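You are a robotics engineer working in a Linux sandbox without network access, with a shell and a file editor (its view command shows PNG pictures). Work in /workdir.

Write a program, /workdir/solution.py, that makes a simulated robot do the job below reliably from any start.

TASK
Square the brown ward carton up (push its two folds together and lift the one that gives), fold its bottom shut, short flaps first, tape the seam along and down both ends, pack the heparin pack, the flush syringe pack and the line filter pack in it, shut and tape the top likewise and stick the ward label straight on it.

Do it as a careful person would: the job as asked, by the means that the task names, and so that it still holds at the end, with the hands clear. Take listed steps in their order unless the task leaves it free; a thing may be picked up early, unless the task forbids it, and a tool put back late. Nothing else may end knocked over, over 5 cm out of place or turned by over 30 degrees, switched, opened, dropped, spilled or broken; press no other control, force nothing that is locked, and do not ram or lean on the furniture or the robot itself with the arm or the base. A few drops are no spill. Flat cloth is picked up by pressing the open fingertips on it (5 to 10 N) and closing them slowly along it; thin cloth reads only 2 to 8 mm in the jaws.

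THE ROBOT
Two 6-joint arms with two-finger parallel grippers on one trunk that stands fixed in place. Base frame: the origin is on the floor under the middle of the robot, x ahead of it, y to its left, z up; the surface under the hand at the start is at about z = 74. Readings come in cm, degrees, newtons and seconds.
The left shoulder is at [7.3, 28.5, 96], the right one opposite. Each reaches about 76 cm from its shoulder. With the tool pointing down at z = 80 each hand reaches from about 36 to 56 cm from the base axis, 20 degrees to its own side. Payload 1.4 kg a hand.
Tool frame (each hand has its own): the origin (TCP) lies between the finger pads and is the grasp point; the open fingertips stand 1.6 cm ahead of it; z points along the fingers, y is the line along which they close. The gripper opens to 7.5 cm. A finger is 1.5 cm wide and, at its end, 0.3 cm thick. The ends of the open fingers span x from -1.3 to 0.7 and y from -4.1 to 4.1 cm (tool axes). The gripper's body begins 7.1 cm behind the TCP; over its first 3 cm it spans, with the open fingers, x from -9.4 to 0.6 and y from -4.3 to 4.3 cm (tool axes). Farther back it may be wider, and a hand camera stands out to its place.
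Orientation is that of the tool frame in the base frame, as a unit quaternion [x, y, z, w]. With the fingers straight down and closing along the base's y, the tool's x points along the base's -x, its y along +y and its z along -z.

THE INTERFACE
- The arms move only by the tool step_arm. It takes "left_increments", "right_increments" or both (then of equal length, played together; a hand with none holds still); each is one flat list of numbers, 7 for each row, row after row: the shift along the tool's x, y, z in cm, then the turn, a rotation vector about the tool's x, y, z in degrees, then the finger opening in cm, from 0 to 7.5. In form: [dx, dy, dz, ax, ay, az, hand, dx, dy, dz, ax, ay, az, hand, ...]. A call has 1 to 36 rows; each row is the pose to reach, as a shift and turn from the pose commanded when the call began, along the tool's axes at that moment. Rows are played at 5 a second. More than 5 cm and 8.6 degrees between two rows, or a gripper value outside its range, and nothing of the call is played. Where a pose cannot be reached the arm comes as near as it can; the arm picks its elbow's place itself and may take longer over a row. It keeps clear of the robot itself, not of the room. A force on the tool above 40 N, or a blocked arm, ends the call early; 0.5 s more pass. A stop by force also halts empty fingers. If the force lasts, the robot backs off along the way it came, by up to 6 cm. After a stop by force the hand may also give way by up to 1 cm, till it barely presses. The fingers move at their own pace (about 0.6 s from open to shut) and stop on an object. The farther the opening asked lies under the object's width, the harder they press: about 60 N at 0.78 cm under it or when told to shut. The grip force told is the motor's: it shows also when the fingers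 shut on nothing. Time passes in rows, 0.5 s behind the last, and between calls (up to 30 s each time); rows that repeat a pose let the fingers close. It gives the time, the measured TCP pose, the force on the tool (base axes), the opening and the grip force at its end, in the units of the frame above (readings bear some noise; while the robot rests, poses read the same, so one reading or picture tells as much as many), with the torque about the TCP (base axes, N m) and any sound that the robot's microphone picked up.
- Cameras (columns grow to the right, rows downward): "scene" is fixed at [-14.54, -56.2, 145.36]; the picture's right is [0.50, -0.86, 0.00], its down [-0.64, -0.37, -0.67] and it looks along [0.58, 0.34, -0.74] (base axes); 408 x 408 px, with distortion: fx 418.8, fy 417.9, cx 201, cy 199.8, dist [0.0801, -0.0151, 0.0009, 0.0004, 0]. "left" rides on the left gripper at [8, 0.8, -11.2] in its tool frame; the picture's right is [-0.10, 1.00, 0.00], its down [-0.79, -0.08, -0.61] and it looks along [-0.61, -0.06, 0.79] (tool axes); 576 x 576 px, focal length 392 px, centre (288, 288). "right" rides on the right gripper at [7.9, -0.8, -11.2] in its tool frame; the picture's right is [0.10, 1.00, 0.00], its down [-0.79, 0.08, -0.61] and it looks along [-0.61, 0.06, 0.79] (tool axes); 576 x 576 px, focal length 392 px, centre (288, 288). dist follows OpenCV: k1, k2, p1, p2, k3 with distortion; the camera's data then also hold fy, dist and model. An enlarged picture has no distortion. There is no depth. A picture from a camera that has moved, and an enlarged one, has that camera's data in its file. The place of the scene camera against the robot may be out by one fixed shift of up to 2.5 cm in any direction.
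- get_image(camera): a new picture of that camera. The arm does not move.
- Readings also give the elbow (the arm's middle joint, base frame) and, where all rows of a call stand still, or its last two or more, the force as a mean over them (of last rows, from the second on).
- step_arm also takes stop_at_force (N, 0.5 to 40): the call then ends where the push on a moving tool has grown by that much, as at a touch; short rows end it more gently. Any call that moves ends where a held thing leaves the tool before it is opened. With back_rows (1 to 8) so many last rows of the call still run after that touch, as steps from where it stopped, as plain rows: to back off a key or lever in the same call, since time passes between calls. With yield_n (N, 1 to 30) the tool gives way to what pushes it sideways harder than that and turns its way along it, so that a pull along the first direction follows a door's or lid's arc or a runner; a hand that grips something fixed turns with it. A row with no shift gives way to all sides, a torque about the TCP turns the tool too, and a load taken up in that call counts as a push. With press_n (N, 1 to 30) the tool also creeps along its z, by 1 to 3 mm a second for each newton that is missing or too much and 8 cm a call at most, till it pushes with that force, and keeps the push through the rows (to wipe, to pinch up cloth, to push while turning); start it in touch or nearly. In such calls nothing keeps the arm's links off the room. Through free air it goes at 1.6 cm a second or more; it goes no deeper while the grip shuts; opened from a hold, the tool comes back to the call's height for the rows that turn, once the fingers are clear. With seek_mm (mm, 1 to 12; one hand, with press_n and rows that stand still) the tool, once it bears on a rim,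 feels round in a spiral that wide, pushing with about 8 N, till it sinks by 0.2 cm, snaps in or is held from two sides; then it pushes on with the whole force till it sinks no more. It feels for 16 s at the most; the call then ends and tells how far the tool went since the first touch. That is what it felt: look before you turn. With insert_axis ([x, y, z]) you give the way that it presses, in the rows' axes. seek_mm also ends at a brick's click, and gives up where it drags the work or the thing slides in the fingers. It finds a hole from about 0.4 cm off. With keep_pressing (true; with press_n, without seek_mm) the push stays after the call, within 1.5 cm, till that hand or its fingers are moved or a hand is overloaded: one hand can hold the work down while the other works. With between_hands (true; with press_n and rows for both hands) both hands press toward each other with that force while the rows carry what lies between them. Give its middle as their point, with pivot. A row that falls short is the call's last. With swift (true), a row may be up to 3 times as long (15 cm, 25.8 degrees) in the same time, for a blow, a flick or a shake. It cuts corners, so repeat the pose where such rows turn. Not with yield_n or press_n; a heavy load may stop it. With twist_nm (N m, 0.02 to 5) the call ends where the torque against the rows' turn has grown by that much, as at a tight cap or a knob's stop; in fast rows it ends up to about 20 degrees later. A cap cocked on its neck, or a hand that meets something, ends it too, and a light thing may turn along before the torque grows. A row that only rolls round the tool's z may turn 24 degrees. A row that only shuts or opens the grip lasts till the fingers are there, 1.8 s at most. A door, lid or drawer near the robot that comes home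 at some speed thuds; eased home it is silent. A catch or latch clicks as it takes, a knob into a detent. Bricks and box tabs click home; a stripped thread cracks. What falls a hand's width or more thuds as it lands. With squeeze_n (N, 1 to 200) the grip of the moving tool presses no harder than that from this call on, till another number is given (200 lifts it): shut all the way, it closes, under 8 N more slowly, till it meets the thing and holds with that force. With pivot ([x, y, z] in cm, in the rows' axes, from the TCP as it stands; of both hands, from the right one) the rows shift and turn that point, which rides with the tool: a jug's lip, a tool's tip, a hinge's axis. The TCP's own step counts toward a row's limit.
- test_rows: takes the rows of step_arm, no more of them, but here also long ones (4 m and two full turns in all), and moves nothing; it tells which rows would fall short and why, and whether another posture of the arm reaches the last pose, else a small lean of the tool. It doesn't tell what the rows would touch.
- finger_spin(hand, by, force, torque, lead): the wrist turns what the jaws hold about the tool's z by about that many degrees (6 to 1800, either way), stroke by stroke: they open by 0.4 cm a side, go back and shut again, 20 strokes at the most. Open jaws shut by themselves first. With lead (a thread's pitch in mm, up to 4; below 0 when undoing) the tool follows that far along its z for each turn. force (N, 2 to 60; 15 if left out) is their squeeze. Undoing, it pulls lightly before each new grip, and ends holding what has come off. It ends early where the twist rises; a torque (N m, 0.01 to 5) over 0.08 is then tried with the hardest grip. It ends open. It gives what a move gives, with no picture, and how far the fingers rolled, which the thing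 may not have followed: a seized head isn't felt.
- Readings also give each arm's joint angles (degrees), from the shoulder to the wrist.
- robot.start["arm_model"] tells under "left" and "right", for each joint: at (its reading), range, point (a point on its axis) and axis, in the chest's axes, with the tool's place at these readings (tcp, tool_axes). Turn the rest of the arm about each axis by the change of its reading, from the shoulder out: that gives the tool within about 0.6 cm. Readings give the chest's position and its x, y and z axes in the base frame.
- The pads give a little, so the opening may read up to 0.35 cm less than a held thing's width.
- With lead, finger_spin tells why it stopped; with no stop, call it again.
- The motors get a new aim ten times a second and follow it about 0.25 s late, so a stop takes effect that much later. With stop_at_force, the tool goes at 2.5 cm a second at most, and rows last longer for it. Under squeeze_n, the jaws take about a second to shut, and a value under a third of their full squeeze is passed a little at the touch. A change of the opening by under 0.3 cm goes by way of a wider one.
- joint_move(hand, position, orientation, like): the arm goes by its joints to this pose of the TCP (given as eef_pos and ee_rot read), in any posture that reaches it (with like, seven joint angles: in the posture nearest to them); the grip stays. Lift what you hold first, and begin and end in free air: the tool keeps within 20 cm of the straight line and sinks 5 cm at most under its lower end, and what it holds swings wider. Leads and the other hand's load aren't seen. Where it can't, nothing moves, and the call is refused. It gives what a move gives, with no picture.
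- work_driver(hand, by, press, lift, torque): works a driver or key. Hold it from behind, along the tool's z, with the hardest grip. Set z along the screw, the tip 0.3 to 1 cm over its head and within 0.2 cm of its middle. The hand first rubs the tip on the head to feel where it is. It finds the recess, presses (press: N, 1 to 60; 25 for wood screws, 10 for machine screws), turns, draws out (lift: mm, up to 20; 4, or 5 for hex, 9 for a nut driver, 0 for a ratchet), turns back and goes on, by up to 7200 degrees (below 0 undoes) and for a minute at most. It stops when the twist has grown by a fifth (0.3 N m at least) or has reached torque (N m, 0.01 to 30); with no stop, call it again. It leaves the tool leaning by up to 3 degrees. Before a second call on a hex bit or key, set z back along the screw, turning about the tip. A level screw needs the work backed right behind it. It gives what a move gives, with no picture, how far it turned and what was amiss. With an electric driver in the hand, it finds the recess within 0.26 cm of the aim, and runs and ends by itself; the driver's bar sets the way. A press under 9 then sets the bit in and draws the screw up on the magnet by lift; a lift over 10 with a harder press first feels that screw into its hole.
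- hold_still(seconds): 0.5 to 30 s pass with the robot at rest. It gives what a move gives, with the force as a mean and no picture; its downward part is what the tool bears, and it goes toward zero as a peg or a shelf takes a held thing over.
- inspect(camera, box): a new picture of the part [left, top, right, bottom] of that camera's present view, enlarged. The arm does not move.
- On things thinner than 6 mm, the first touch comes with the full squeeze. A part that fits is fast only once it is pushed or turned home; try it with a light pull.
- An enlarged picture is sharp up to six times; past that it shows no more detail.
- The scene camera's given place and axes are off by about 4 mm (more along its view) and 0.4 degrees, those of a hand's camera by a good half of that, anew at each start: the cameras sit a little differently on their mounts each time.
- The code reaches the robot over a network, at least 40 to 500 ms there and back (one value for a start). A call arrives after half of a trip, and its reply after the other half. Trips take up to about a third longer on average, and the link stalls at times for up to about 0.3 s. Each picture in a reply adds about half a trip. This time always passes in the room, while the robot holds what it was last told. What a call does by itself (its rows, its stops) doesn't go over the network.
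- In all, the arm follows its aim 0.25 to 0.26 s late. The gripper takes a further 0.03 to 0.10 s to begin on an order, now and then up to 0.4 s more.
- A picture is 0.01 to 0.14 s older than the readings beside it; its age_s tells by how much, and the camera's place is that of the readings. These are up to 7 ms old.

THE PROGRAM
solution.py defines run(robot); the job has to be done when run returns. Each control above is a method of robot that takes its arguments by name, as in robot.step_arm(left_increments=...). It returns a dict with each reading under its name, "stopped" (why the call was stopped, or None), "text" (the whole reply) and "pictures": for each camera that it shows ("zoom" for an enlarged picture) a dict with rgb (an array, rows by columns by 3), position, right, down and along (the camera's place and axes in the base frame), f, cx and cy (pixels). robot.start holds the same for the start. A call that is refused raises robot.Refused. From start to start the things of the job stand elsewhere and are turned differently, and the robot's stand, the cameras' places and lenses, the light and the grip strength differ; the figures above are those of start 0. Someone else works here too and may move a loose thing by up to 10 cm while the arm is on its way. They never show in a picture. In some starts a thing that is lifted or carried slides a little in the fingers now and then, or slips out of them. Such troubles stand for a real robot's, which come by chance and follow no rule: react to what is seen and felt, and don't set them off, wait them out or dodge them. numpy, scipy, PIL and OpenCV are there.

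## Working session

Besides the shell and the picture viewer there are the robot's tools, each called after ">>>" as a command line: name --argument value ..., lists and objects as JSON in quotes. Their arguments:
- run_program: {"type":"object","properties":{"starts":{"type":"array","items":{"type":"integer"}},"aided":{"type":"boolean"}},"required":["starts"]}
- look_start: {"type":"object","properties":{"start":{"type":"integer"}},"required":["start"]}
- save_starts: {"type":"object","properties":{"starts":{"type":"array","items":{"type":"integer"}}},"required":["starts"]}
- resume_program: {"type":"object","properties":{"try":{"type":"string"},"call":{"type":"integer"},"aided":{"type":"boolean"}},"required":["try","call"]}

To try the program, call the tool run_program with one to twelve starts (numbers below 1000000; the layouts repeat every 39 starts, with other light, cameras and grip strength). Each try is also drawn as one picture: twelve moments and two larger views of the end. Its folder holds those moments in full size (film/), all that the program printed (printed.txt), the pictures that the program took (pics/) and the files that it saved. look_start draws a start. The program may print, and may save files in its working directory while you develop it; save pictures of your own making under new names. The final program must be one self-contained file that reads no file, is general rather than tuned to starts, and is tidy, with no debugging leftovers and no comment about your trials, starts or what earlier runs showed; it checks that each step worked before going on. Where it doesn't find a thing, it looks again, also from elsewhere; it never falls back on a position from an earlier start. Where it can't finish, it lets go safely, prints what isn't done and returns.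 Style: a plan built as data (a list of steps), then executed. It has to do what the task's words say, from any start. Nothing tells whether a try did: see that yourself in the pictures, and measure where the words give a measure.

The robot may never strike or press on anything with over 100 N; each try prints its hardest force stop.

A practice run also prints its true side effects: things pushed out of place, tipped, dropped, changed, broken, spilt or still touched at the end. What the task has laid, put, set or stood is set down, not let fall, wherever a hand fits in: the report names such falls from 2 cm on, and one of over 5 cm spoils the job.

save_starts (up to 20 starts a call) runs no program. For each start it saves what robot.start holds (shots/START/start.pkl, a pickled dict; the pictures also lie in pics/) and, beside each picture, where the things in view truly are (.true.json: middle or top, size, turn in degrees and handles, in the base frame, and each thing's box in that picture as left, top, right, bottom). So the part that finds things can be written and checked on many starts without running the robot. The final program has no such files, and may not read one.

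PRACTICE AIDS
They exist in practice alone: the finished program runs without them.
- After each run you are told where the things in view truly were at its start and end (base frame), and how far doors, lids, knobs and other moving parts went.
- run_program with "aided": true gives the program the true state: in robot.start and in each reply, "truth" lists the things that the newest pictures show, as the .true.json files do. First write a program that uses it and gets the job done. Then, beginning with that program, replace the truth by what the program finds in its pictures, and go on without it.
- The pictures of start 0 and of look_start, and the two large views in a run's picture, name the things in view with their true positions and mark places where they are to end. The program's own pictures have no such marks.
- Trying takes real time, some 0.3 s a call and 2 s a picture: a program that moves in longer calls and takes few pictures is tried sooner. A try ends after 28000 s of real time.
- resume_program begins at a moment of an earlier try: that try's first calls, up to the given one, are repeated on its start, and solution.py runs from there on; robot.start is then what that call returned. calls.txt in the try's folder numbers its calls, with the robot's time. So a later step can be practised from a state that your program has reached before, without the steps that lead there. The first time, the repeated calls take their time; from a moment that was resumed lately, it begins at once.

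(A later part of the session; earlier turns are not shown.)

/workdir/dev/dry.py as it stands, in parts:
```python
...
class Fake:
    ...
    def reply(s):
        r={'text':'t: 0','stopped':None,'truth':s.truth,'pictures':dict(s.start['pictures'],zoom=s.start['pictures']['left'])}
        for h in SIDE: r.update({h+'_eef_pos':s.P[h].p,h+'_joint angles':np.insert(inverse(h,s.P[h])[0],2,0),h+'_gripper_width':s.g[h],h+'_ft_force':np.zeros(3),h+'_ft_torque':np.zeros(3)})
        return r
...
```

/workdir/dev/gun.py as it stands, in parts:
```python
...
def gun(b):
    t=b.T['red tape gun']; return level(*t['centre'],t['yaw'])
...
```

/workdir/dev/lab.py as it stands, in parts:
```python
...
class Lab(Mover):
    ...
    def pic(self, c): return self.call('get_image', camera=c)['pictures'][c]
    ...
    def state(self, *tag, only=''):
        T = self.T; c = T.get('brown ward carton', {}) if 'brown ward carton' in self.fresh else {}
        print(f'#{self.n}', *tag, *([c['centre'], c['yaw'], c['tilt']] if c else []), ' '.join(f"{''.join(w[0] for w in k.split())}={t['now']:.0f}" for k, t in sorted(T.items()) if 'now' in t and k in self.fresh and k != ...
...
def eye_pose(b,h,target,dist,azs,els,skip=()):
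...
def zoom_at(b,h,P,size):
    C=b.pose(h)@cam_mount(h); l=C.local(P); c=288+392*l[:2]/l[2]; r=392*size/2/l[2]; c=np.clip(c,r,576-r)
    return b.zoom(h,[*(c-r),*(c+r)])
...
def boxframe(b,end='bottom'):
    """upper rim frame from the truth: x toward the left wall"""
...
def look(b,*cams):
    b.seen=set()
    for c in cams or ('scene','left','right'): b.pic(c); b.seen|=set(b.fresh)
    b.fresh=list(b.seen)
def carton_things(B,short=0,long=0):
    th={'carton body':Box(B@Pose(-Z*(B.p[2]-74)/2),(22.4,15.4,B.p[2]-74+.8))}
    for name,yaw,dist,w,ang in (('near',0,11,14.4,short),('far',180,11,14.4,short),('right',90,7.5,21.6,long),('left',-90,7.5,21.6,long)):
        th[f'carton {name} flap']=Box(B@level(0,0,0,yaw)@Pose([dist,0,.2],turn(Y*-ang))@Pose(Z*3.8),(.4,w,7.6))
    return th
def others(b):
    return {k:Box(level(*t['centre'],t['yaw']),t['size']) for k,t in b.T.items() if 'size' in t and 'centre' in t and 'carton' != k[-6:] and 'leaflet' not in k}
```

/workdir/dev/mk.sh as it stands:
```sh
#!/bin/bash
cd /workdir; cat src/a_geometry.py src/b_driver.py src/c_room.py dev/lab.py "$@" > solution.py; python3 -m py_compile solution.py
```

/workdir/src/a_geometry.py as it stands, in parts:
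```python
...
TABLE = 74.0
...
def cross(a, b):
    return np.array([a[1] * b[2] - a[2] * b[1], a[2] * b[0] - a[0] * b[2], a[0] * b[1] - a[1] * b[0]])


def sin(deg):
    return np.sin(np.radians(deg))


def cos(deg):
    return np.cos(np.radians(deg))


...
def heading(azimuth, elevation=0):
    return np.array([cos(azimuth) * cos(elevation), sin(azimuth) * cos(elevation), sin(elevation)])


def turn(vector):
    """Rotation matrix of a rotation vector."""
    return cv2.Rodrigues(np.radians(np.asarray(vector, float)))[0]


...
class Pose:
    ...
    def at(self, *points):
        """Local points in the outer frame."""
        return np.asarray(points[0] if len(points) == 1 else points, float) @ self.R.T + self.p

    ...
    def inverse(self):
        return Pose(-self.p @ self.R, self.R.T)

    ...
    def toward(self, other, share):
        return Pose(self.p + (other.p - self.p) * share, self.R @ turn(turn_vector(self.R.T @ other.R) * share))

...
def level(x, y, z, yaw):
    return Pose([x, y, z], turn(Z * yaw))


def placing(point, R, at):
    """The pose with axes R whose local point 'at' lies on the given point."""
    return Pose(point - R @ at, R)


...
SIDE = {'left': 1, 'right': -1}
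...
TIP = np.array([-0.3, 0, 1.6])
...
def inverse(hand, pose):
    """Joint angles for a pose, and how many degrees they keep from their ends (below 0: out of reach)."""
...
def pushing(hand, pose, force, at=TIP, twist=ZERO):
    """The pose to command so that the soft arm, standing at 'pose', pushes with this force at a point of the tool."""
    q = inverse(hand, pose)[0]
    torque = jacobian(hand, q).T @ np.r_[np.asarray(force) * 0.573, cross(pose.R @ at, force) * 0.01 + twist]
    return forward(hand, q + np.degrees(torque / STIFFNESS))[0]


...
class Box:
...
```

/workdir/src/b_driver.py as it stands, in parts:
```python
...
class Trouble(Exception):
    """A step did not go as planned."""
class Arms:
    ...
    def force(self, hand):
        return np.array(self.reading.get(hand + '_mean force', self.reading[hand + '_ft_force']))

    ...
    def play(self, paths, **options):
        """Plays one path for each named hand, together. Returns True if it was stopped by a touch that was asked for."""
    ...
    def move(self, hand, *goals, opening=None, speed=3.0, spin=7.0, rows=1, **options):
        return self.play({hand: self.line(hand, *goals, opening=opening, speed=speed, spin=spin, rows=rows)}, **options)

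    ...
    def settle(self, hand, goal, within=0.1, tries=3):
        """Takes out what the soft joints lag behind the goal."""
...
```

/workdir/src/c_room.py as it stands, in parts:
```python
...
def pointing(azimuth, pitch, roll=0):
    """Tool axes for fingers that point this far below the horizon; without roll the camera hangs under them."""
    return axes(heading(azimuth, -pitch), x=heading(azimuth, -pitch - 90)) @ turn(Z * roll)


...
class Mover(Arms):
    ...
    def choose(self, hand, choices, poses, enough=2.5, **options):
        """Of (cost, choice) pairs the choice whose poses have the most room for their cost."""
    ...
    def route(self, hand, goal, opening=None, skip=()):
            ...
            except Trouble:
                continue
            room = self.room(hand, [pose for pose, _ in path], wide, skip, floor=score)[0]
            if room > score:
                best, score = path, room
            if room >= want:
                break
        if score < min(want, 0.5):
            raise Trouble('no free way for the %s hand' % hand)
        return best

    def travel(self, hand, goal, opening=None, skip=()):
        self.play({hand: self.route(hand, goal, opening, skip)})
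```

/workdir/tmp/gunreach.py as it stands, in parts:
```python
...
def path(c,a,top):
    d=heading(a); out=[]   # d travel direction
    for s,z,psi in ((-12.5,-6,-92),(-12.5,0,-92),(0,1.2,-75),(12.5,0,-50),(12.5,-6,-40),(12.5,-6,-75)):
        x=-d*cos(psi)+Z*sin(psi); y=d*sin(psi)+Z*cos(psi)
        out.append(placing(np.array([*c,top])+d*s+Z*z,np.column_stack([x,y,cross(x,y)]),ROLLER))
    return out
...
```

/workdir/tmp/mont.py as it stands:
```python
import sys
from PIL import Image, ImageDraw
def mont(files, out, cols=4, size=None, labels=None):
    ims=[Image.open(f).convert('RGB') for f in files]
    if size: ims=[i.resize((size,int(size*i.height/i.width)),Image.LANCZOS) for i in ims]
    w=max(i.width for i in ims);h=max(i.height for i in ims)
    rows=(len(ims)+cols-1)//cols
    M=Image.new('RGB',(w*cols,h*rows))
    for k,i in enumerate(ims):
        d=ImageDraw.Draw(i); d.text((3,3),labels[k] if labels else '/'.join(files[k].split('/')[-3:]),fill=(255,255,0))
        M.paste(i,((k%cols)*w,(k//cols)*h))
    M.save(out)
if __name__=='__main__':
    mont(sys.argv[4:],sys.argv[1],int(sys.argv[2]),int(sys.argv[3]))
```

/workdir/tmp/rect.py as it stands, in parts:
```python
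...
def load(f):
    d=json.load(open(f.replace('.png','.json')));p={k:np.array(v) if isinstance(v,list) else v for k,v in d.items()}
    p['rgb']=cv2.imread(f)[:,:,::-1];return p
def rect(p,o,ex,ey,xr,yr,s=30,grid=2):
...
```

```bash
cd /workdir; for f in dev/twist.py dev/gun.py dev/t1.py dev/t2.py dev/t3.py dev/t4.py tmp/last.sh tmp/pre.py; do echo "#### $f"; cat $f; done; ls runs | tail -5; ls runs/044*/ runs/044*/pics | tail -40; tail -5 runs/044*/calls.txt
```

```text
#### dev/twist.py
def flapframe(B,side,ph):
    """x along the hinge toward the near end, z toward the tip"""
    return B@Pose([0,7.5*side,.4],turn(X*ph*side))
def wrench(h,pose,F,M):
    q=inverse(h,pose)[0]; t=jacobian(h,q).T@np.r_[np.asarray(F)*.573,np.asarray(M)]
    return forward(h,q+np.degrees(t/STIFFNESS))[0]
def twist(b,B,side,top=72,press=9):
    G=Pose([9.3,0,5.8],pointing(180,15)); P=lambda ph:flapframe(B,side,ph)@G
    now=b.T[('front' if side>0 else 'back')+' bottom flap'].get('now',0)
    b.travel('left',P(now)@Pose(-Z*6),3,skip=('carton',)); b.settle('left',P(now)@Pose(-Z*6),.15,1); b.move('left',b.command['left']@Pose(Z*6),speed=1.5)
    print(b.grip('left',0))
    def cmd(ph):
        arm=(P(ph).p-flapframe(B,side,0).p)@B.R[:,1]*-side
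        return wrench('left',P(ph),-Z*press,B.R[:,0]*side*max(0,min(.45,(ph-now)*.012)-press*arm*.01))
    for i,j in ((now,top),):
        b.play({'left':[(cmd(ph),0) for ph in np.arange(i,j+1,4)]}); look(b,'scene','right'); b.state(j,b.force('left'),b.reading['left_ft_torque'])
    b.play({'left':[(cmd(top).toward(P(42),k/8),0) for k in range(1,9)]}); b.grip('left',2); b.move('left',b.command['left']+B.R[:,0]*7); look(b); b.state('off')
def shut(b,B,press=20):
    R=pointing(B.yaw+180,45)
    def hold(ph,r=5.6): return pushing('left',placing(B.at(6.5,0,.4+r*cos(ph)+.3*sin(ph)),R,TIP),-Z*press*np.clip((ph-35)/35,0,1)),min(7.5,2*(7.5-r*sin(ph)+.3*cos(ph)))
    b.travel('left',hold(30)[0]+Z*2,7.5,skip=('carton',)); b.move('left',hold(30)[0])
    b.play({'left':[hold(ph) for ph in range(30,71,4)]}); look(b,'scene','left'); b.state('half',b.force('left'))
    b.play({'left':[hold(ph) for ph in range(74,91,4)]}); look(b,'scene','left'); b.state('shut',b.force('left'),B.local(b.pose('left').at(TIP)))
#### dev/gun.py
ROLLER=np.array([14.15,-5,0]); REV=Pose([-5,-1.75,0],axes(-Z*cos(25)+X*sin(25),x=X)); RL=REV.local(ROLLER); NAT=Pose([-7.5,-1.75,0],axes(-Z,x=-X))
def gun(b):
    t=b.T['red tape gun']; return level(*t['centre'],t['yaw'])
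def up(B,x,z,psi,y=0):
    d=B.R[:,0]; gx=-d*cos(psi)+Z*sin(psi); gy=d*sin(psi)+Z*cos(psi)
    return placing(B.at(x,y,z),np.column_stack([gx,gy,cross(gx,gy)]),ROLLER)@REV
GUN=np.array([[*REV.local([x,y,0]),r] for x,y,r in ((14.15,-5,2.5),(10,-2.5,2.8),(3.8,.8,5.8),(-9,-1.75,1.8),(-13.5,-1.75,1.8))])
def fetch(b,B):
    G=level(26.2,-54.9,76.9,-41)
    b.things.pop('red tape gun',0)
    b.travel('right',G@NAT+Z*14,5.5); b.move('right',G@NAT+Z*.3,speed=2); b.settle('right',G@NAT)
    b.grip('right',0); b.move('right',b.command['right']+Z*4,speed=1.5)
    G2=level(33,-52,77.1,28)
    b.move('right',G2@NAT+Z*4); b.move('right',G2@NAT,speed=1); b.grip('right',5.5); b.move('right',b.command['right']+Z*12)
    G=G2-Z*.2
    b.travel('right',G@REV+Z*10,4.5); b.move('right',G@REV,speed=2); b.settle('right',G@REV)
    b.grip('right',0); b.move('right',b.command['right']+Z*10,speed=1.5); b.load['right']=GUN
    b.travel('right',up(B,-15,2,-80)); look(b); b.state('ready',gun(b).p,(b.pose('right')@REV.inverse()).p)
def seam(s,depth=0):
    """roller centre (x,z), and the surface normal, s cm from the far top edge"""
    r=1.2-depth; L=22.4; q=1.9; T=.58
    if s<0: return -11.2-r,T+s,(-1,0)
    if s<q: a=90*s/q; return -11.2-r*cos(a),T+r*sin(a),(-cos(a),sin(a))
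    s-=q
    if s<L: return -11.2+s,T+r,(0,1)
    s-=L
    if s<q: a=90*s/q; return 11.2+r*sin(a),T+r*cos(a),(sin(a),cos(a))
    return 11.2+r,T-(s-q),(1,0)
def rollpose(B,s,psi,F,depth=0):
    x,z,n=seam(s,depth); return pushing('right',up(B,x,z,psi),-F*(B.R@[n[0],0,n[1]]),RL)
def gs(b,B,tag):
    look(b,'scene'); t=b.T['red tape gun']; c=b.T['brown ward carton']
    print('#',b.n,tag,B.local(b.pose('right').at(RL)),B.local(t['centre']),t['yaw'],t['tilt'],B.R.T@b.force('right'),c['centre'],c['yaw'],[k for k in b.fresh if 'tape' in k and 'gun' not in k])
GUN=np.array([[*REV.local([x,y,z]),1.5] for z in (-1.5,1.5) for x,y in [(14,-4.8),(12,-3.3),(10,-2),(-1,-2)]+[(3.8+4*cos(a),.8+4*sin(a)) for a in range(0,360,40)]]+[[*REV.local([x,-1.75,0]),1.7] for x in (-8,-11,-14)])
def aside(b,B,gunposes):
    b.load['right']=GUN; oth=np.vstack([b.balls('right',p,2) for p in gunposes])
    ch=[(abs(p-50)*.02+abs(ro)*.005+abs(x-3)*.1,(pointing(radial('left',B.p)+a,p,ro),x,a,p,ro)) for a in range(-60,1,10) for p in (30,40,50,60) for ro in range(-60,61,20) for x in (0,3,6)]
    ps=lambda c:[placing(B.at(c[1],-5.6,.6),c[0],TIP)]
    c,room,why=b.choose('left',ch,ps,opening=0,skip=('carton',),other=oth,enough=1); print(c[1:],round(room,1),why)
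    return ps(c)[0]
COM=REV.local([2.5,-.5,0])
def gp(B,x,y,z,psi,fx,fz):
    P=up(B,x,z,psi,y); return pushing('right',P,B.R@[fx,0,fz]+Z*4.9,RL,cross(P.R@(COM-RL),Z*4.9)*.01)
def laygun(b):
    G=level(33,-52,77.1,28); b.things.pop('red tape gun',0)
    b.travel('right',G@REV+Z*8,skip=('carton',)); b.move('right',G@REV+Z*.3,speed=1); b.grip('right',4.5); b.load['right']=np.zeros((0,4)); b.move('right',b.command['right']+Z*12)
#### dev/t1.py
def trial(b):
    b.opening['left']=3.8; b.opening['right']=0
    B=level(42.95,-24.77,91.8,131)
    b.move('right',up(B,-15,-5,-90),speed=1.5); gs(b,B,'near')
    b.move('right',rollpose(B,-5.5,-90,0),speed=.6); gs(b,B,'touch')
    b.move('right',rollpose(B,-5.5,-90,6),rows=5); b.call('hold_still',seconds=1); gs(b,B,'press')
    b.play({'right':[(rollpose(B,s,-90,6),0) for s in np.arange(-5.5,-.4,.5)]}); gs(b,B,'up')
    b.play({'right':[(rollpose(B,s,-90+s*4,6),0) for s in np.arange(0,5.1,.25)]}); gs(b,B,'corner')
    b.play({'right':[(rollpose(B,s,-70,6),0) for s in np.arange(5,12.1,.5)]}); gs(b,B,'top'); szoom(b,B.at(-5,0,2),26); b.pic('left')
    b.move('right',b.command['right']+Z*4,speed=.6); gs(b,B,'lift'); szoom(b,B.at(-5,0,2),26); b.pic('left')
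#### dev/t2.py
def trial(b):
    b.opening['left']=3.8; b.opening['right']=0
    B=level(42.95,-24.77,91.8,131); b.command['right']=rollpose(B,12,-70,6)
    R=pointing(130.05+180,45); b.command['left']=pushing('left',placing(level(42.95,-24.77,91.8,130.05).at(6.5,0,.7),R,TIP),-Z*20)
    b.play({'right':[(rollpose(B,s,-70,6),0) for s in np.arange(12,15.1,.5)]})
    PSI=lambda s:np.interp(s,[15,22,26.2,33],[-70,-55,-30,-30])
    P=aside(b,B,[up(B,*seam(s)[:2],PSI(s)) for s in (15,19,23,26,29,32)])
    b.move('left',placing(B.at(8.5,0,2),R,TIP),rows=5); gs(b,B,'let go'); b.state()
    b.move('left',placing(B.at(13,-6,3),R,TIP),P+Z*2,opening=0); b.move('left',P,speed=1); b.move('left',pushing('left',P,-Z*20),rows=5); gs(b,B,'held'); print(B.local(b.pose('left').at(TIP)))
    b.play({'right':[(rollpose(B,s,PSI(s),6),0) for s in np.arange(15,24.1,.5)]}); gs(b,B,'end'); szoom(b,B.at(5,0,0),30)
    b.play({'right':[(rollpose(B,s,PSI(s),6),0) for s in np.arange(24,27.1,.15)]}); gs(b,B,'corner')
    b.play({'right':[(rollpose(B,s,PSI(s),6),0) for s in np.arange(27,32.6,.4)]}); gs(b,B,'down'); szoom(b,B.at(11,0,-2),24)
    for psi in (-45,-60,-75,-90):
        b.move('right',rollpose(B,32.5,psi,6),spin=3); gs(b,B,psi); szoom(b,B.at(11,0,-2),24)
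    b.move('right',up(B,18,-5,-80),speed=.6); gs(b,B,'off'); szoom(b,B.at(11,0,-2),24)
#### dev/t3.py
def trial(b):
    b.opening['left']=0; b.opening['right']=0
    B=level(42.95,-24.77,91.8,131); b.command['right']=rollpose(B,15,-70,6)
    def rp(x,z,psi,fx,fz): return pushing('right',up(B,x,z,psi),B.R@[fx,0,fz],RL)
    b.move('right',rp(1.9,1.78,-68,3.5,-5),rp(6,1.78,-55,3.5,-5),rp(10.5,1.78,-45,3.5,-5),speed=.5); gs(b,B,'end')
    b.move('right',rp(14.2,1.6,-35,3.5,0),speed=.3); gs(b,B,'past')
    b.move('right',rp(14,-1,-30,2.5,-2.5),speed=.3); gs(b,B,'below'); szoom(b,B.at(11,0,-2),24)
    b.move('right',rp(12.4,-1.2,-30,-5,-2),speed=.3); gs(b,B,'wall')
    b.move('right',rp(12.4,-5.5,-30,-5,-3.5),speed=.4); gs(b,B,'down'); szoom(b,B.at(11,0,-2),24)
    for psi in (-45,-60,-75,-90):
        b.move('right',rp(12.4,-5.5,psi,-5,-2),spin=3); gs(b,B,psi)
        if 'snap' in b.reading['text']: break
    szoom(b,B.at(11,0,-2),24)
    b.move('right',up(B,18,-6,psi),speed=.6); gs(b,B,'off'); szoom(b,B.at(11,0,-2),24)
    b.move('right',up(B,18,6,-60),up(B,-5,6,-80),speed=2); gs(b,B,'away')
    b.move('left',b.pose('left')+(Z*3+B.R[:,0]*22),speed=1.5); b.pic('left'); szoom(b,B.at(5,0,0),34); look(b); b.state()
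#### dev/t4.py
def trial(b):
    b.opening['left']=0; b.opening['right']=0
    B=level(42.95,-24.77,91.8,131); b.command['right']=rollpose(B,15,-70,6); o=np.zeros(3)
    def step(tag,x,z,psi,fx,fz,free=(1,1,0),speed=.5):
        b.move('right',gp(B,*(np.array([x,0,z])+o),psi,fx,fz),speed=speed,spin=3); gs(b,B,tag)
        o[:]+=.7*(np.array([x,0,z])-B.local(b.pose('right').at(RL)))*free
        return 'snap' in b.reading['text']
    step('a',3,1.5,-65,2,-5); step('b',7,1.5,-55,2,-5); step('c',10.5,1.5,-45,2,-5)
    step('past',13.6,1,-38,2,0,(1,1,1),.3); step('below',13,-1,-35,.5,-1.5,(1,1,1),.3)
    step('wall',12.3,-1.5,-35,-3.5,-1.5,(0,1,1),.3); step('down',12.3,-5,-35,-3.5,-2,(0,1,1)); szoom(b,B.at(11,0,-2),24)
    for x,z,psi in ((13,-5,-50),(13.3,-5,-65),(13.6,-6,-65),(14.5,-6.5,-70),(15.5,-7,-75),(17,-7.5,-80),(18,-8,-90)):
        if step((x,z,psi),x,z,psi,0,0,(0,1,0)): break
    b.move('right',up(B,18,-5,-60),speed=.6); szoom(b,B.at(11,0,-2),24)
    b.move('right',up(B,18,6,-60),up(B,-5,6,-80),speed=2)
    b.move('left',b.pose('left')+(Z*3+B.R[:,0]*22),speed=1.5); b.pic('left'); b.load['right']=GUN; laygun(b); szoom(b,B.at(5,0,0),34); look(b); b.state()
#### tmp/last.sh
#!/bin/bash
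# usage: last.sh cols size pattern...   montage of the newest run's pictures
cd /workdir; R=$(ls -d runs/* | sort -V | tail -1); c=$1; s=$2; shift 2; F=""
for p in "$@"; do F="$F $(ls $R/pics/$p.png 2>/dev/null | grep -v /000_)"; done
python3 tmp/mont.py tmp/m.png $c $s $F
#### tmp/pre.py
f.P['left']=Pose([33,-12,101],pointing(-40,45))
f.P['right']=Pose([44,-36,100],pointing(60,55,-30)); f.g={'left':0,'right':0}
f.start.update({k:v for k,v in f.reply().items() if k!='pictures'})
ns['boxframe']=lambda b,end='bottom': level(43.5,-24.7,91.8,139)
040_start22
041_start22
042_start22
043_start22
044_start22
304_scene.json
304_scene.png
306_scene.json
306_scene.png
308_scene.json
308_scene.png
310_scene.json
310_scene.png
312_scene.json
312_scene.png
313_scene.json
313_scene.png
314_zoom.json
314_zoom.png
316_scene.json
316_scene.png
318_scene.json
318_scene.png
320_scene.json
320_scene.png
322_scene.json
322_scene.png
324_scene.json
324_scene.png
326_scene.json
326_scene.png
328_scene.json
328_scene.png
330_zoom.json
330_zoom.png
333_left.json
333_left.png
338_zoom.json
338_zoom.png
339_scene.json
339_scene.png
340_left.json
340_left.png
341_right.json
341_right.png
285 526.1 s step_arm
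286 526.4 s inspect
287 526.9 s get_image
288 527.3 s get_image
289 527.7 s get_image
```

```bash
cd /workdir; ls runs/044*/pics/*zoom.png; R=runs/044_start22/pics; python3 tmp/mont.py tmp/m.png 3 520 $R/314_zoom.png $R/330_zoom.png $R/333_left.png $R/338_zoom.png $R/340_left.png $R/341_right.png; cat runs/044*/printed.txt | tail -22
```

```text
runs/044_start22/pics/314_zoom.png
runs/044_start22/pics/330_zoom.png
runs/044_start22/pics/338_zoom.png
  ! 1 ['heard: rip']
# 2 a [ 2.16 -1.14  1.64] [ 3.76  0.11 16.5 ] -48.0 90 [-1.77 -0.05  0.4 ] [36.9, -29.8, 86.9] -49.0 []
  ! 3 ['heard: rip, rip']
# 4 b [ 6.86 -0.56  1.39] [10.87  0.82 15.8 ] -47.0 91 [-0.89 -0.42  1.9 ] [36.9, -29.8, 86.9] -49.0 []
  ! 5 ['heard: rip, rip']
# 6 c [10.43 -0.09  0.96] [16.87  1.17 14.6 ] -47.0 91 [-0.57  0.1   1.  ] [36.9, -29.8, 86.9] -49.0 []
  ! 7 ['heard: rip']
# 8 past [13.83 -0.34  0.05] [21.7   1.08 12.9 ] -47.0 92 [-0.02  0.28 -3.7 ] [36.9, -29.8, 86.9] -49.0 []
  ! 9 ['heard: rip']
# 10 below [13.52 -0.68 -1.19] [21.99  0.96 11.4 ] -45.0 93 [5.35 1.58 1.1 ] [37.2, -29.6, 86.9] -49.0 []
# 12 wall [11.66  0.03 -1.27] [20.68  1.43 11.  ] -46.0 93 [ 7.77 -0.66 -1.6 ] [38.6, -31.1, 86.9] -46.0 []
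  ! 13 ['heard: rip']
# 14 down [10.99  0.13 -4.55] [20.26  1.4   7.6 ] -46.0 92 [ 5.92  0.56 -1.8 ] [39.4, -31.6, 86.9] -44.0 []
# 18 (13, -5, -50) [11.47  0.37 -4.81] [17.19  1.68  9.1 ] -47.0 91 [-0.12 -0.29 -5.3 ] [39.4, -31.7, 86.9] -44.0 []
# 20 (13.3, -5, -65) [11.87 -0.04 -4.82] [13.74  1.37  9.9 ] -46.0 91 [ 1.06  0.   -4.9 ] [39.4, -31.7, 86.9] -44.0 []
# 22 (13.6, -6, -65) [12.3  -0.15 -5.66] [14.03  1.25  9.1 ] -45.0 91 [ 1.28 -0.05 -1.9 ] [39.4, -31.7, 86.9] -44.0 []
# 24 (14.5, -6.5, -70) [13.37 -0.5  -6.02] [13.76  1.09  8.8 ] -43.0 92 [ 2.26  0.16 -3.5 ] [39.4, -31.7, 86.9] -44.0 []
# 26 (15.5, -7, -75) [14.44 -0.49 -6.14] [13.54  1.15  8.6 ] -39.0 93 [ 3.   -0.36 -3.8 ] [39.4, -31.7, 86.9] -44.0 []
# 28 (17, -7.5, -80) [15.89 -0.45 -6.4 ] [13.67  1.3   8.2 ] -34.0 94 [2.73 0.55 1.7 ] [39.4, -31.7, 86.9] -44.0 []
# 30 (18, -8, -90) [17.78 -1.47 -5.42] [13.02  0.54  8.5 ] 12.0 97 [5.97 0.77 6.3 ] [39.4, -31.7, 86.9] -44.0 []
  ! 33 ['heard: snap']
#43 [40.6, -30.5, 86.9] -43.0 90 bbf=90 fbf=90 ftf=-1 lbf=90 ltf=-1 lw=89
```

View /workdir/tmp/m.png

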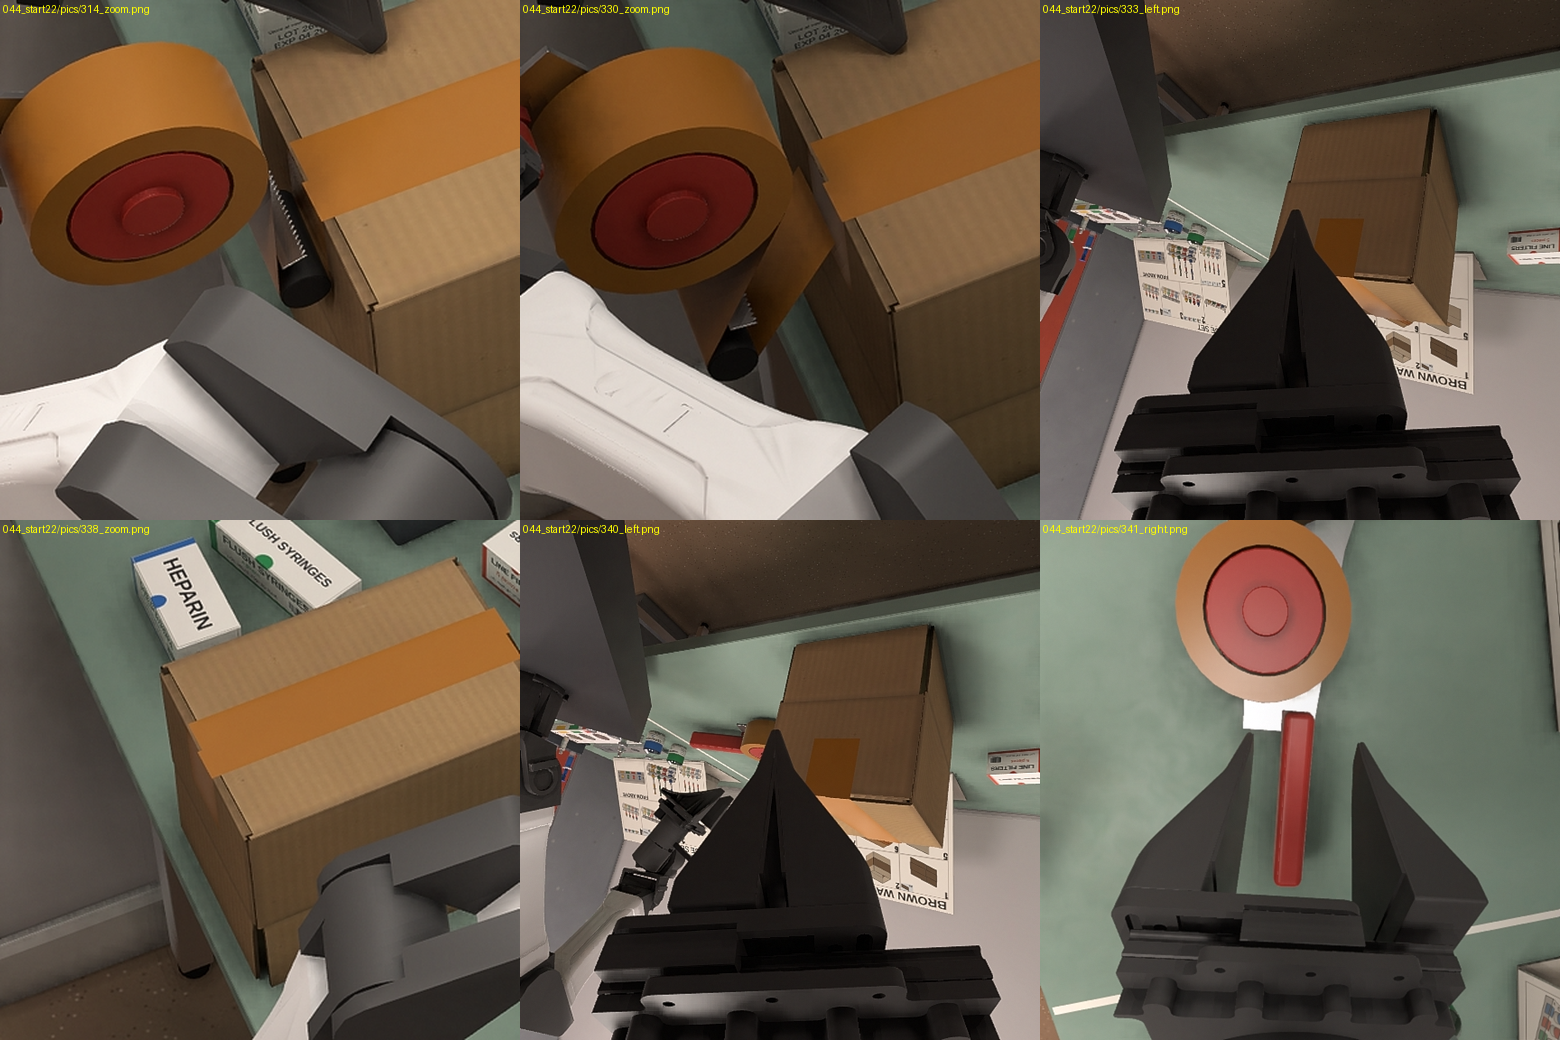

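```bash
cd /workdir; ls runs | head -50 | tr '\n' ' '; echo; ls runs/04[0-3]*/pics/*zoom.png | tr '\n' ' '; cat tmp/rect.py | head -30; python3 - <<'E'
import json,glob
for f in glob.glob('/workdir/shots/22/pics/*.true.json'):
    for t in json.load(open(f))['things']:
        if 'gun' in t['name'] or 'tape' in t['name'] or 'label' in t['name']: print(f[-22:],t)
E
```

```text
003_start17 004_start2 005_start2 006_start19 007_start19 008_start9 009_start9 010_start9 011_start9 012_start17 013_start17 014_start17 015_start17 016_start9 017_start9 018_start22 019_start22 020_start22 021_start22 022_start22 023_start22 024_start22 025_start22 026_start22 027_start22 028_start22 029_start22 030_start22 031_start22 032_start22 033_start22 034_start22 035_start22 036_start22 037_start22 038_start22 039_start22 040_start22 041_start22 042_start22 043_start22 044_start22 
runs/041_start22/pics/289_zoom.png runs/041_start22/pics/293_zoom.png runs/042_start22/pics/300_zoom.png runs/042_start22/pics/305_zoom.png runs/042_start22/pics/308_zoom.png runs/042_start22/pics/311_zoom.png runs/042_start22/pics/314_zoom.png runs/042_start22/pics/317_zoom.png runs/042_start22/pics/320_zoom.png runs/043_start22/pics/306_zoom.png runs/043_start22/pics/311_zoom.png runs/043_start22/pics/320_zoom.png runs/043_start22/pics/323_zoom.png runs/043_start22/pics/328_zoom.png import json,cv2,numpy as np
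def load(f):
    d=json.load(open(f.replace('.png','.json')));p={k:np.array(v) if isinstance(v,list) else v for k,v in d.items()}
    p['rgb']=cv2.imread(f)[:,:,::-1];return p
def rect(p,o,ex,ey,xr,yr,s=30,grid=2):
    xs=np.arange(xr[0],xr[1],1/s);ys=np.arange(yr[1],yr[0],-1/s)
    P=np.array(o)+xs[None,:,None]*np.array(ex)+ys[:,None,None]*np.array(ey)
    d=P-p['position'];z=d@p['along']
    u=p['cx']+p['f']*(d@p['right'])/z;v=p['cy']+p['f']*(d@p['down'])/z
    im=cv2.remap(np.ascontiguousarray(p['rgb'][:,:,::-1]),u.astype('f4'),v.astype('f4'),cv2.INTER_LINEAR)
    if grid:
      ov=im.copy()
      for x in range(int(np.ceil(xr[0]/grid))*grid,int(xr[1]),grid):
        c=int((x-xr[0])*s);cv2.line(ov,(c,0),(c,len(ys)),(255,255,0),1);cv2.putText(im,str(x),(c+2,12),0,.4,(0,255,255));cv2.putText(ov,str(x),(c+2,12),0,.4,(0,255,255))
      for y in range(int(np.ceil(yr[0]/grid))*grid,int(yr[1]),grid):
        c=int((yr[1]-y)*s);cv2.line(ov,(0,c),(len(xs),c),(255,255,0),1);cv2.putText(im,str(y),(2,c-2),0,.4,(0,255,255));cv2.putText(ov,str(y),(2,c-2),0,.4,(0,255,255))
      im=cv2.addWeighted(im,.7,ov,.3,0)
    return im
cs/000_scene.true.json {'name': 'ward label', 'centre': [79.2, -13.8, 81.5], 'size': [7.6, 11.4, 0.0], 'yaw': -128.0, 'tilt': 0, 'foot_top_z': [81.4, 81.6], 'box': [167, 109, 205, 131]}
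cs/000_scene.true.json {'name': 'red tape gun', 'centre': [26.2, -54.9, 76.9], 'size': [30.7, 12.5, 5.8], 'yaw': -41.0, 'tilt': 0, 'foot_top_z': [74.0, 79.8], 'handles': [[17.9, -50.2, 76.9]], 'box': [208, 266, 309, 328]}
cs/000_right.true.json {'name': 'ward label', 'centre': [79.2, -13.8, 81.5], 'size': [7.6, 11.4, 0.0], 'yaw': -128.0, 'tilt': 0, 'foot_top_z': [81.4, 81.6], 'box': [331, 455, 366, 466]}
cs/000_right.true.json {'name': 'red tape gun', 'centre': [26.2, -54.9, 76.9], 'size': [30.7, 12.5, 5.8], 'yaw': -41.0, 'tilt': 0, 'foot_top_z': [74.0, 79.8], 'handles': [[17.9, -50.2, 76.9]], 'box': [0, 0, 56, 163]}
ics/000_left.true.json {'name': 'ward label', 'centre': [79.2, -13.8, 81.5], 'size': [7.6, 11.4, 0.0], 'yaw': -128.0, 'tilt': 0, 'foot_top_z': [81.4, 81.6]}
ics/000_left.true.json {'name': 'red tape gun', 'centre': [26.2, -54.9, 76.9], 'size': [30.7, 12.5, 5.8], 'yaw': -41.0, 'tilt': 0, 'foot_top_z': [74.0, 79.8], 'handles': [[17.9, -50.2, 76.9]]}
```

```bash
cd /workdir; cat > dev/flip.py <<'E'
def centre(b):
    """body frame: origin at the middle of the walls, x toward the near end"""
    T=b.T; c=[np.array(T[k]['centre']) for k in ('left wall','right wall','front wall','back wall') if k in b.seen]
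    return c
def slide(b,B,B2,press=6):
    R=pointing(B.yaw+180+10,50); P=placing(B.at(0,0,.55),R,TIP); rel=B.inverse()@P
    b.travel('left',P+Z*3,7.5,skip=('carton',)); b.move('left',P,speed=1); b.move('left',pushing('left',P,-Z*press),rows=3)
    b.play({'left':[(pushing('left',B.toward(B2,k/14)@rel,-Z*press),7.5) for k in range(1,15)]})
    b.move('left',B2@rel+Z*4,speed=1)
def quarter(b,C,yaw,stage,s,cone=33,F=7,op=5):
    ax=heading(yaw); side=cross(Z,ax)
    def mid(th,lift=1):
        t=(stage*90+th)*s; R=turn(ax*t); pts=np.array([R@(side*y+Z*z) for y in (-7.7,7.7) for z in (5.6,-12.8)])
        return np.array([C[0],C[1],TABLE])+Z*(-pts[:,2].min()+lift*np.interp(th,[0,12,78,90],[0,1.5,1.5,0]))
    L=lambda th,out=0:placing(mid(th)+ax*(11.2+out),turn(ax*s*(th-45))@pointing(yaw+180,cone),[-1.0,0,1.6])
    b.things={**others(b),'carton sweep':Box(level(*mid(45),yaw),(21.4,30,30))}
    ch=[(abs(ro)*.003+(1-pointing(a,p)[:,2]@ax)*3,(pointing(a,p,ro),a,p,ro)) for a in range(20,101,8) for p in range(10,61,10) for ro in range(-100,101,20)]
    ps=lambda c,ths=(0,45,90),out=0:[placing(mid(th)-ax*(11.2+out),c[0],TIP) for th in ths]
    c,room,why=b.choose('right',ch,lambda c:ps(c,out=1.2),opening=0,skip=('arm',),enough=1.5); print(c[1:],round(room,1),why,b.room('left',[L(t,1) for t in (0,45,90)],op,skip=('arm',)))
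    Rr=lambda th,out=0:ps(c,(th,),out)[0]
    b.travel('left',L(0,3),op); b.travel('right',Rr(0,3),0)
    for h,P in (('left',L(0,3)),('right',Rr(0,3))): b.settle(h,P,.2,1)
    def both(th,f,out=0): return {'left':(pushing('left',L(th,out),-ax*f),op),'right':(pushing('right',Rr(th,out),ax*f),0)}
    def run(seq): b.play({h:[s[h] for s in seq] for h in SIDE})
    run([both(0,0,o) for o in (2,1,0)]+[both(0,F*k/4) for k in range(1,5)]); look(b,'scene'); b.state('clamp',b.force('left'),b.force('right'))
    run([both(th,F) for th in np.arange(3,46,3)]); look(b,'scene','right'); b.state('45')
    run([both(th,F) for th in np.arange(48,91,3)]); look(b,'scene'); b.state('90')
    run([both(90,F*k/4) for k in (3,2,1,0)]+[both(90,0,o) for o in (1,2,3)]); look(b,'scene','left'); b.state('off',[(k[0],b.T[k]['centre']) for k in ('left wall','right wall') if k in b.seen])
E
cat > dev/p1.py <<'E'
def trial(b):
    b.opening['left']=0; b.opening['right']=4.5
    look(b); B=level(45.9,-24.9,91.8,137); b.things={**others(b),**carton_things(B,90,90)}
    G=gun(b) if 'red tape gun' in b.T else level(33,-52,77,28)
    P=eye_pose(b,'right',G.at(12,-2,2.9),22,[0,30,60,-30],[88]); b.travel('right',P); b.pic('right'); zoom_at(b,'right',G.at(12,-3,2.9),12); print(b.T['red tape gun'])
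    B2=level(45,-24,91.8,106); slide(b,B,B2); look(b,'scene','left'); b.state(); B=boxframe(b) if hasattr(b.robot,'joint_move') else B2; print(B.p,B.yaw)
    quarter(b,B.p,B.yaw,0,1); quarter(b,B.p,B.yaw,1,1)
    b.move('left',b.command['left']+Z*15); look(b); b.state()
E
dev/mk.sh dev/gun.py dev/flip.py dev/p1.py; cat > tmp/pre.py <<'E'
f.P['left']=Pose([30,-8,96],pointing(-60,40))
f.P['right']=level(33,-52,89.1,28)@REV; f.g={'left':0,'right':0}
f.start.update({k:v for k,v in f.reply().items() if k!='pictures'})
for t in f.truth:
    if 'gun' in t['name']: t['centre']=[35,-52.7,76.9]; t['yaw']=32
f.W['red tape gun']=Box(level(35,-52.7,76.9,32),[30.7,12.5,5.8])
f.W={k:v for k,v in f.W.items() if 'carton' not in k}
E
PRE="$(cat tmp/pre.py)" python3 dev/dry.py 22 v | cut -c1-200
```

```text
{'name': 'red tape gun', 'centre': [35, -52.7, 76.9], 'size': [30.7, 12.5, 5.8], 'yaw': 32, 'tilt': 0, 'foot_top_z': [74.0, 79.8], 'handles': [[17.9, -50.2, 76.9]]}
TROUBLE 6 no free way for the left hand
dry run clean 6 calls
```

```bash
cd /workdir; python3 - <<'E'
import re
s=open('src/c_room.py').read()
s=s.replace("raise Trouble('no free way for the %s hand' % hand)","raise Trouble('no free way for the %s hand (%s)' % (hand, self.room(hand, [start, goal], wide, skip)[1]))")
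open('src/c_room.py','w').write(s)
E
dev/mk.sh dev/gun.py dev/flip.py dev/p1.py; PRE="$(cat tmp/pre.py)" python3 dev/dry.py 22 v | cut -c1-200
```

```text
{'name': 'red tape gun', 'centre': [35, -52.7, 76.9], 'size': [30.7, 12.5, 5.8], 'yaw': 32, 'tilt': 0, 'foot_top_z': [74.0, 79.8], 'handles': [[17.9, -50.2, 76.9]]}
TROUBLE 6 no free way for the left hand (reach)
dry run clean 6 calls
```

```bash
cd /workdir; sed -i 's/R=pointing(B.yaw+180+10,50)/R=pointing(B.yaw+180,40)/' dev/flip.py; dev/mk.sh dev/gun.py dev/flip.py dev/p1.py; PRE="$(cat tmp/pre.py)" python3 dev/dry.py 22 v | cut -c1-200
```

```text
{'name': 'red tape gun', 'centre': [35, -52.7, 76.9], 'size': [30.7, 12.5, 5.8], 'yaw': 32, 'tilt': 0, 'foot_top_z': [74.0, 79.8], 'handles': [[17.9, -50.2, 76.9]]}
#13 [51.3, -27.7, 74.2] -133.0 0 lw=2
[ 45.  -24.   91.8] 106.0
(68, 30, 60) 1.5 carton sweep (np.float64(1.8489814380996006), 'carton sweep')
#17 clamp [0. 0. 0.] [0. 0. 0.] [51.3, -27.7, 74.2] -133.0 0 lw=2
#20 45 [51.3, -27.7, 74.2] -133.0 0 lw=2
#22 90 [51.3, -27.7, 74.2] -133.0 0 lw=2
#25 off [('l', [53.7, -25.2, 74.8])] [51.3, -27.7, 74.2] -133.0 0 lw=2
(76, 40, 60) 1.5 carton sweep (np.float64(1.8489814380996006), 'carton sweep')
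#29 clamp [0. 0. 0.] [0. 0. 0.] [51.3, -27.7, 74.2] -133.0 0 lw=2
#32 45 [51.3, -27.7, 74.2] -133.0 0 lw=2
#34 90 [51.3, -27.7, 74.2] -133.0 0 lw=2
#37 off [('l', [53.7, -25.2, 74.8])] [51.3, -27.7, 74.2] -133.0 0 lw=2
#41 [51.3, -27.7, 74.2] -133.0 0 lw=2
call 7: l reach -1.8
call 8: l reach -1.2
call 9: l reach -0.1
call 11: l reach -1.7 41 calls
```

```bash
cd /workdir; sed -i 's/P=placing(B.at(0,0,.55),R,TIP)/P=placing(B.at(4,0,.55),R,TIP)/; s/R=pointing(B.yaw+180,40)/R=pointing(B.yaw+180,35)/' dev/flip.py; dev/mk.sh dev/gun.py dev/flip.py dev/p1.py; PRE="$(cat tmp/pre.py)" python3 dev/dry.py 22 | cut -c1-200
```

```text
dry run clean 41 calls
```

>>> resume_program --try "044_start22" --call 285 --aided true

```text
start 22: the program ran to its end; ended at 556 s after 16 calls; force stops 1, the hardest at 44 N; side effects: wc box front bottom is still touched; picture: runs/045_start22/film.png
truly, at the start (base frame, cm): brown ward carton middle [51.3, -27.7, 74.2], turned -133.0 degrees; heparin pack middle [60.4, -4.8, 76.1], turned -135.0 degrees; brown ward carton inside top [47.9, -24.5, 81.8], turned -133.0 degrees; flush syringe pack middle [67.6, -9.9, 75.8], turned -116.0 degrees; line filter pack middle [73.7, -28.7, 76.0], turned 63.0 degrees; ward label middle [79.2, -13.8, 81.5], turned -128.0 degrees; brown ward carton back bottom flap middle [34.4, -32.4, 75.1], turned to 0.0 degrees (shut 90.0, open 0.0); brown ward carton back wall middle [41.1, -38.7, 75.1], turned to 178.0 degrees (shut 90.0, open 0.0); brown ward carton front bottom flap middle [44.6, -21.5, 74.2], turned to 0.0 degrees (shut 90.0, open 0.0); brown ward carton left bottom flap middle [47.3, -19.2, 74.8], turned to 0.0 degrees (shut 90.0, open 0.0); red tape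 gun middle [26.2, -54.9, 76.9], turned -41.0 degrees; brown ward carton back top flap middle [47.7, -44.9, 75.1], turned to 0.0 degrees (shut 90.0, open 0.0); brown ward carton left wall middle [53.7, -25.2, 74.8], turned to 2.0 degrees (shut 90.0, open 0.0); brown ward carton front top flap middle [58.0, -34.0, 74.2], turned to 0.0 degrees (shut 90.0, open 0.0); brown ward carton left top flap middle [60.1, -31.1, 74.8], turned to 0.0 degrees (shut 90.0, open 0.0)
truly, at the end (base frame, cm): brown ward carton middle [40.3, -26.4, 86.9], turned -45.0 degrees; heparin pack middle [60.4, -4.8, 76.1], turned -135.0 degrees; brown ward carton inside top [45.8, -21.0, 91.6], turned -45.0 degrees; flush syringe pack middle [67.6, -9.9, 75.8], turned -116.0 degrees; line filter pack middle [73.7, -28.7, 76.0], turned 63.0 degrees; ward label middle [79.2, -13.8, 81.5], turned -128.0 degrees; brown ward carton right wall middle [53.8, -29.0, 86.9], turned to 88.7 degrees (shut 90.0, open 0.0); brown ward carton left bottom flap middle [40.7, -15.9, 91.8], turned to 89.9 degrees (shut 90.0, open 0.0); brown ward carton left wall middle [38.0, -13.2, 86.9], turned to 88.7 degrees (shut 90.0, open 0.0); brown ward carton right top flap middle [53.8, -29.0, 78.2], turned to 0.5 degrees (shut 90.0, open 0.0); brown ward carton front bottom flap middle [43.0, -23.7, 92.2], turned to 90.2 degrees (shut 90.0, open 0.0); brown ward carton back bottom flap middle [48.8, -18.5, 92.2], turned to 90.1 degrees (shut 90.0, open 0.0); brown ward carton left top flap middle [38.0, -13.1, 78.1], turned to -1.0 degrees (shut 90.0, open 0.0); brown ward carton back wall middle [51.5, -15.8, 86.9], turned to 91.3 degrees (shut 90.0, open 0.0); brown ward carton front top flap middle [40.2,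 -26.5, 77.8], turned to -2.4 degrees (shut 90.0, open 0.0); red tape gun middle [35.1, -52.7, 76.9], turned 32.0 degrees
truly, parts that move: brown ward carton back bottom flap turns from 90 (shut) to 0 (open) degrees: 0 at the start, 0 to 90.3 on the way, 90.1 at the end; brown ward carton back wall turns from 90 (shut) to 0 (open) degrees: 178 at the start, 91.3 to 178 on the way, 91.3 at the end; brown ward carton front bottom flap turns from 90 (shut) to 0 (open) degrees: 0 at the start, 0 to 90.3 on the way, 90.2 at the end; brown ward carton left bottom flap turns from 90 (shut) to 0 (open) degrees: 0 at the start, 0 to 90 on the way, 89.9 at the end; brown ward carton back top flap turns from 90 (shut) to 0 (open) degrees: 0 at the start, 0 to 3.2 on the way, 1.5 at the end; brown ward carton left wall turns from 90 (shut) to 0 (open) degrees: 2 at the start, 2 to 88.7 on the way, 88.7 at the end; brown ward carton front top flap turns from 90 (shut) to 0 (open) degrees: 0 at the start, -13.1 to 1.2 on the way, -2.4 at the end; brown ward carton left top flap turns from 90 (shut) to 0 (open) degrees: 0 at the start, -1.1 to 0 on the way, -1 at the end
{'name': 'red tape gun', 'centre': [35.1, -52.7, 76.9], 'size': [30.7, 12.5, 5.8], 'yaw': 32.0, 'tilt': 0, 'foot_top_z': [74.0, 79.8], 'handles': [[28.1, -59.1, 76.9]]}
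#13 [40.5, -28.1, 86.9] -42.0 90 bbf=90 btf=2 fbf=90 ftf=-1 lbf=90 ltf=-1 lw=89
[ 45.66 -22.48  91.8 ] 137.35704039851535
(76, 20, 0) -0.8 carton sweep (np.float64(1.8489814380996024), 'carton sweep')
TROUBLE 16 stopped in row 3 (left hand): the force on the tool passed its limit at 44 N (the readings are from after the stop); the commanded pose is now the measured one
```

```bash
cd /workdir; ls runs/045*/pics | tail -14 | grep png | tr '\n' ' '; tmp/last.sh 3 520 '34[2-9]_*' '35*'; 
```

```text
341_scene.png 342_left.png 343_right.png 345_right.png 346_zoom.png 352_scene.png 353_left.png 
```

View /workdir/tmp/m.png

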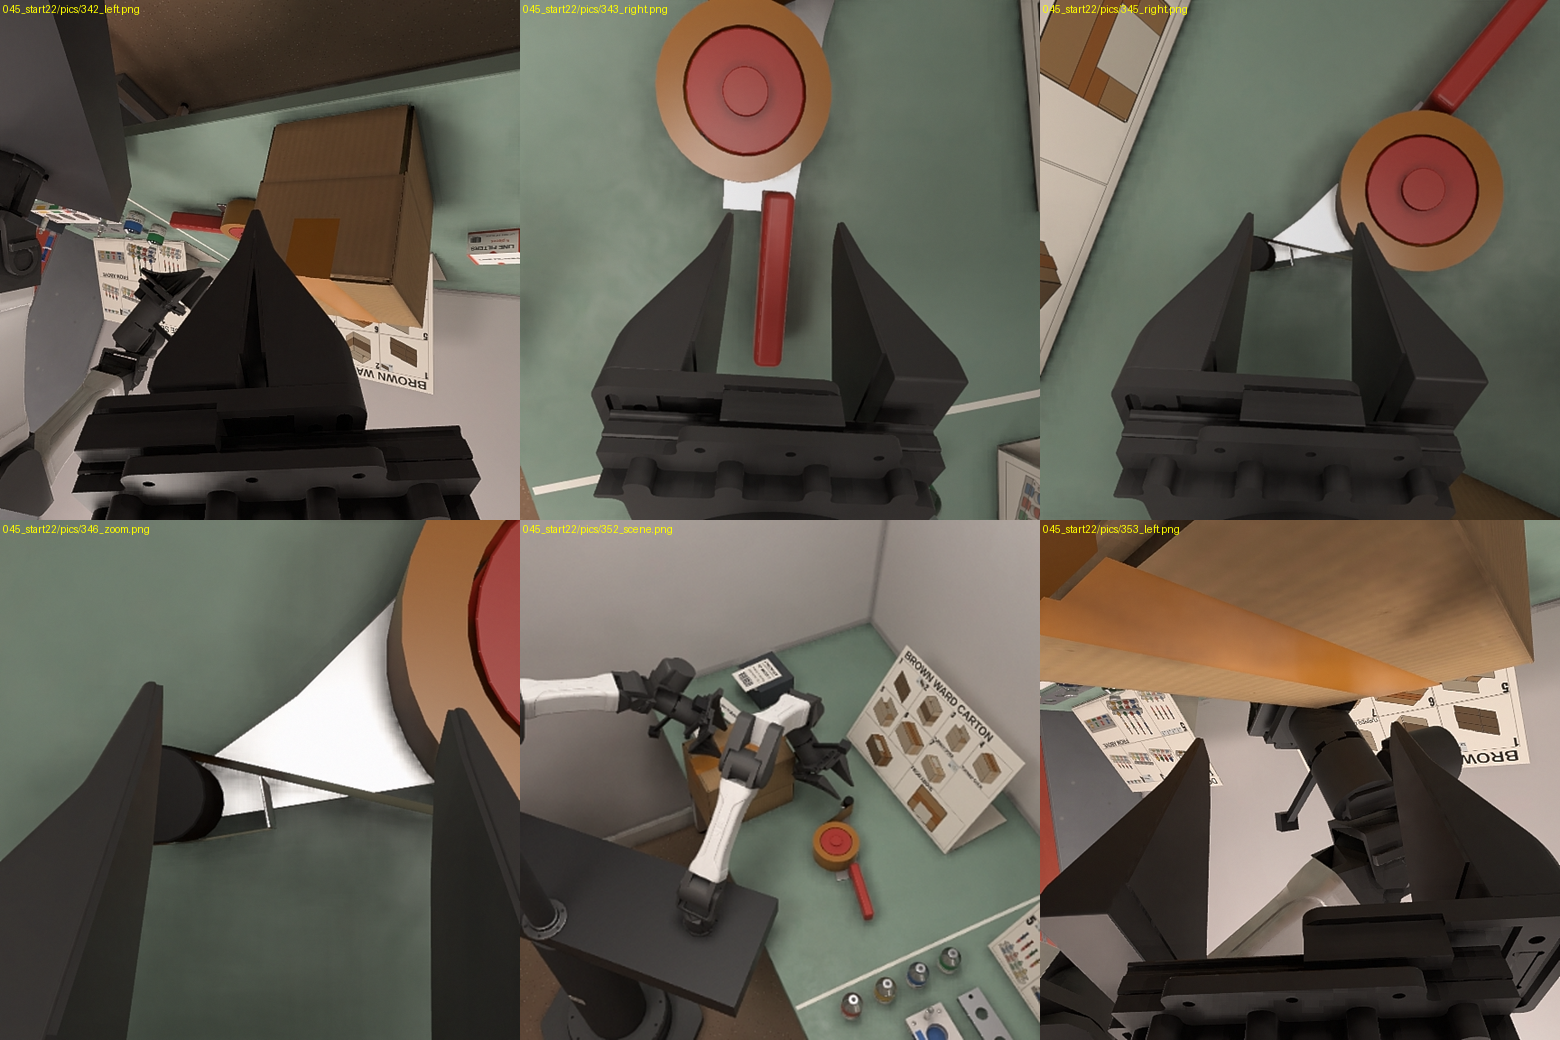

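```bash
cd /workdir; python3 - <<'E'
import sys; sys.path.insert(0,'tmp')
from rect import *
a=np.radians(32); ex=[np.cos(a),np.sin(a),0]; ey=[-np.sin(a),np.cos(a),0]
ims=[rect(load('runs/045_start22/pics/345_right.png'),[35.1,-52.7,79.3],ex,ey,(-4,18),(-9,9),s=36),rect(load('runs/045_start22/pics/346_zoom.png'),[35.1,-52.7,79.3],ex,ey,(7,18),(-9,0),s=72,grid=1)]
cv2.imwrite('tmp/m.png',np.hstack(ims))
E
```

```text
(no output)
```

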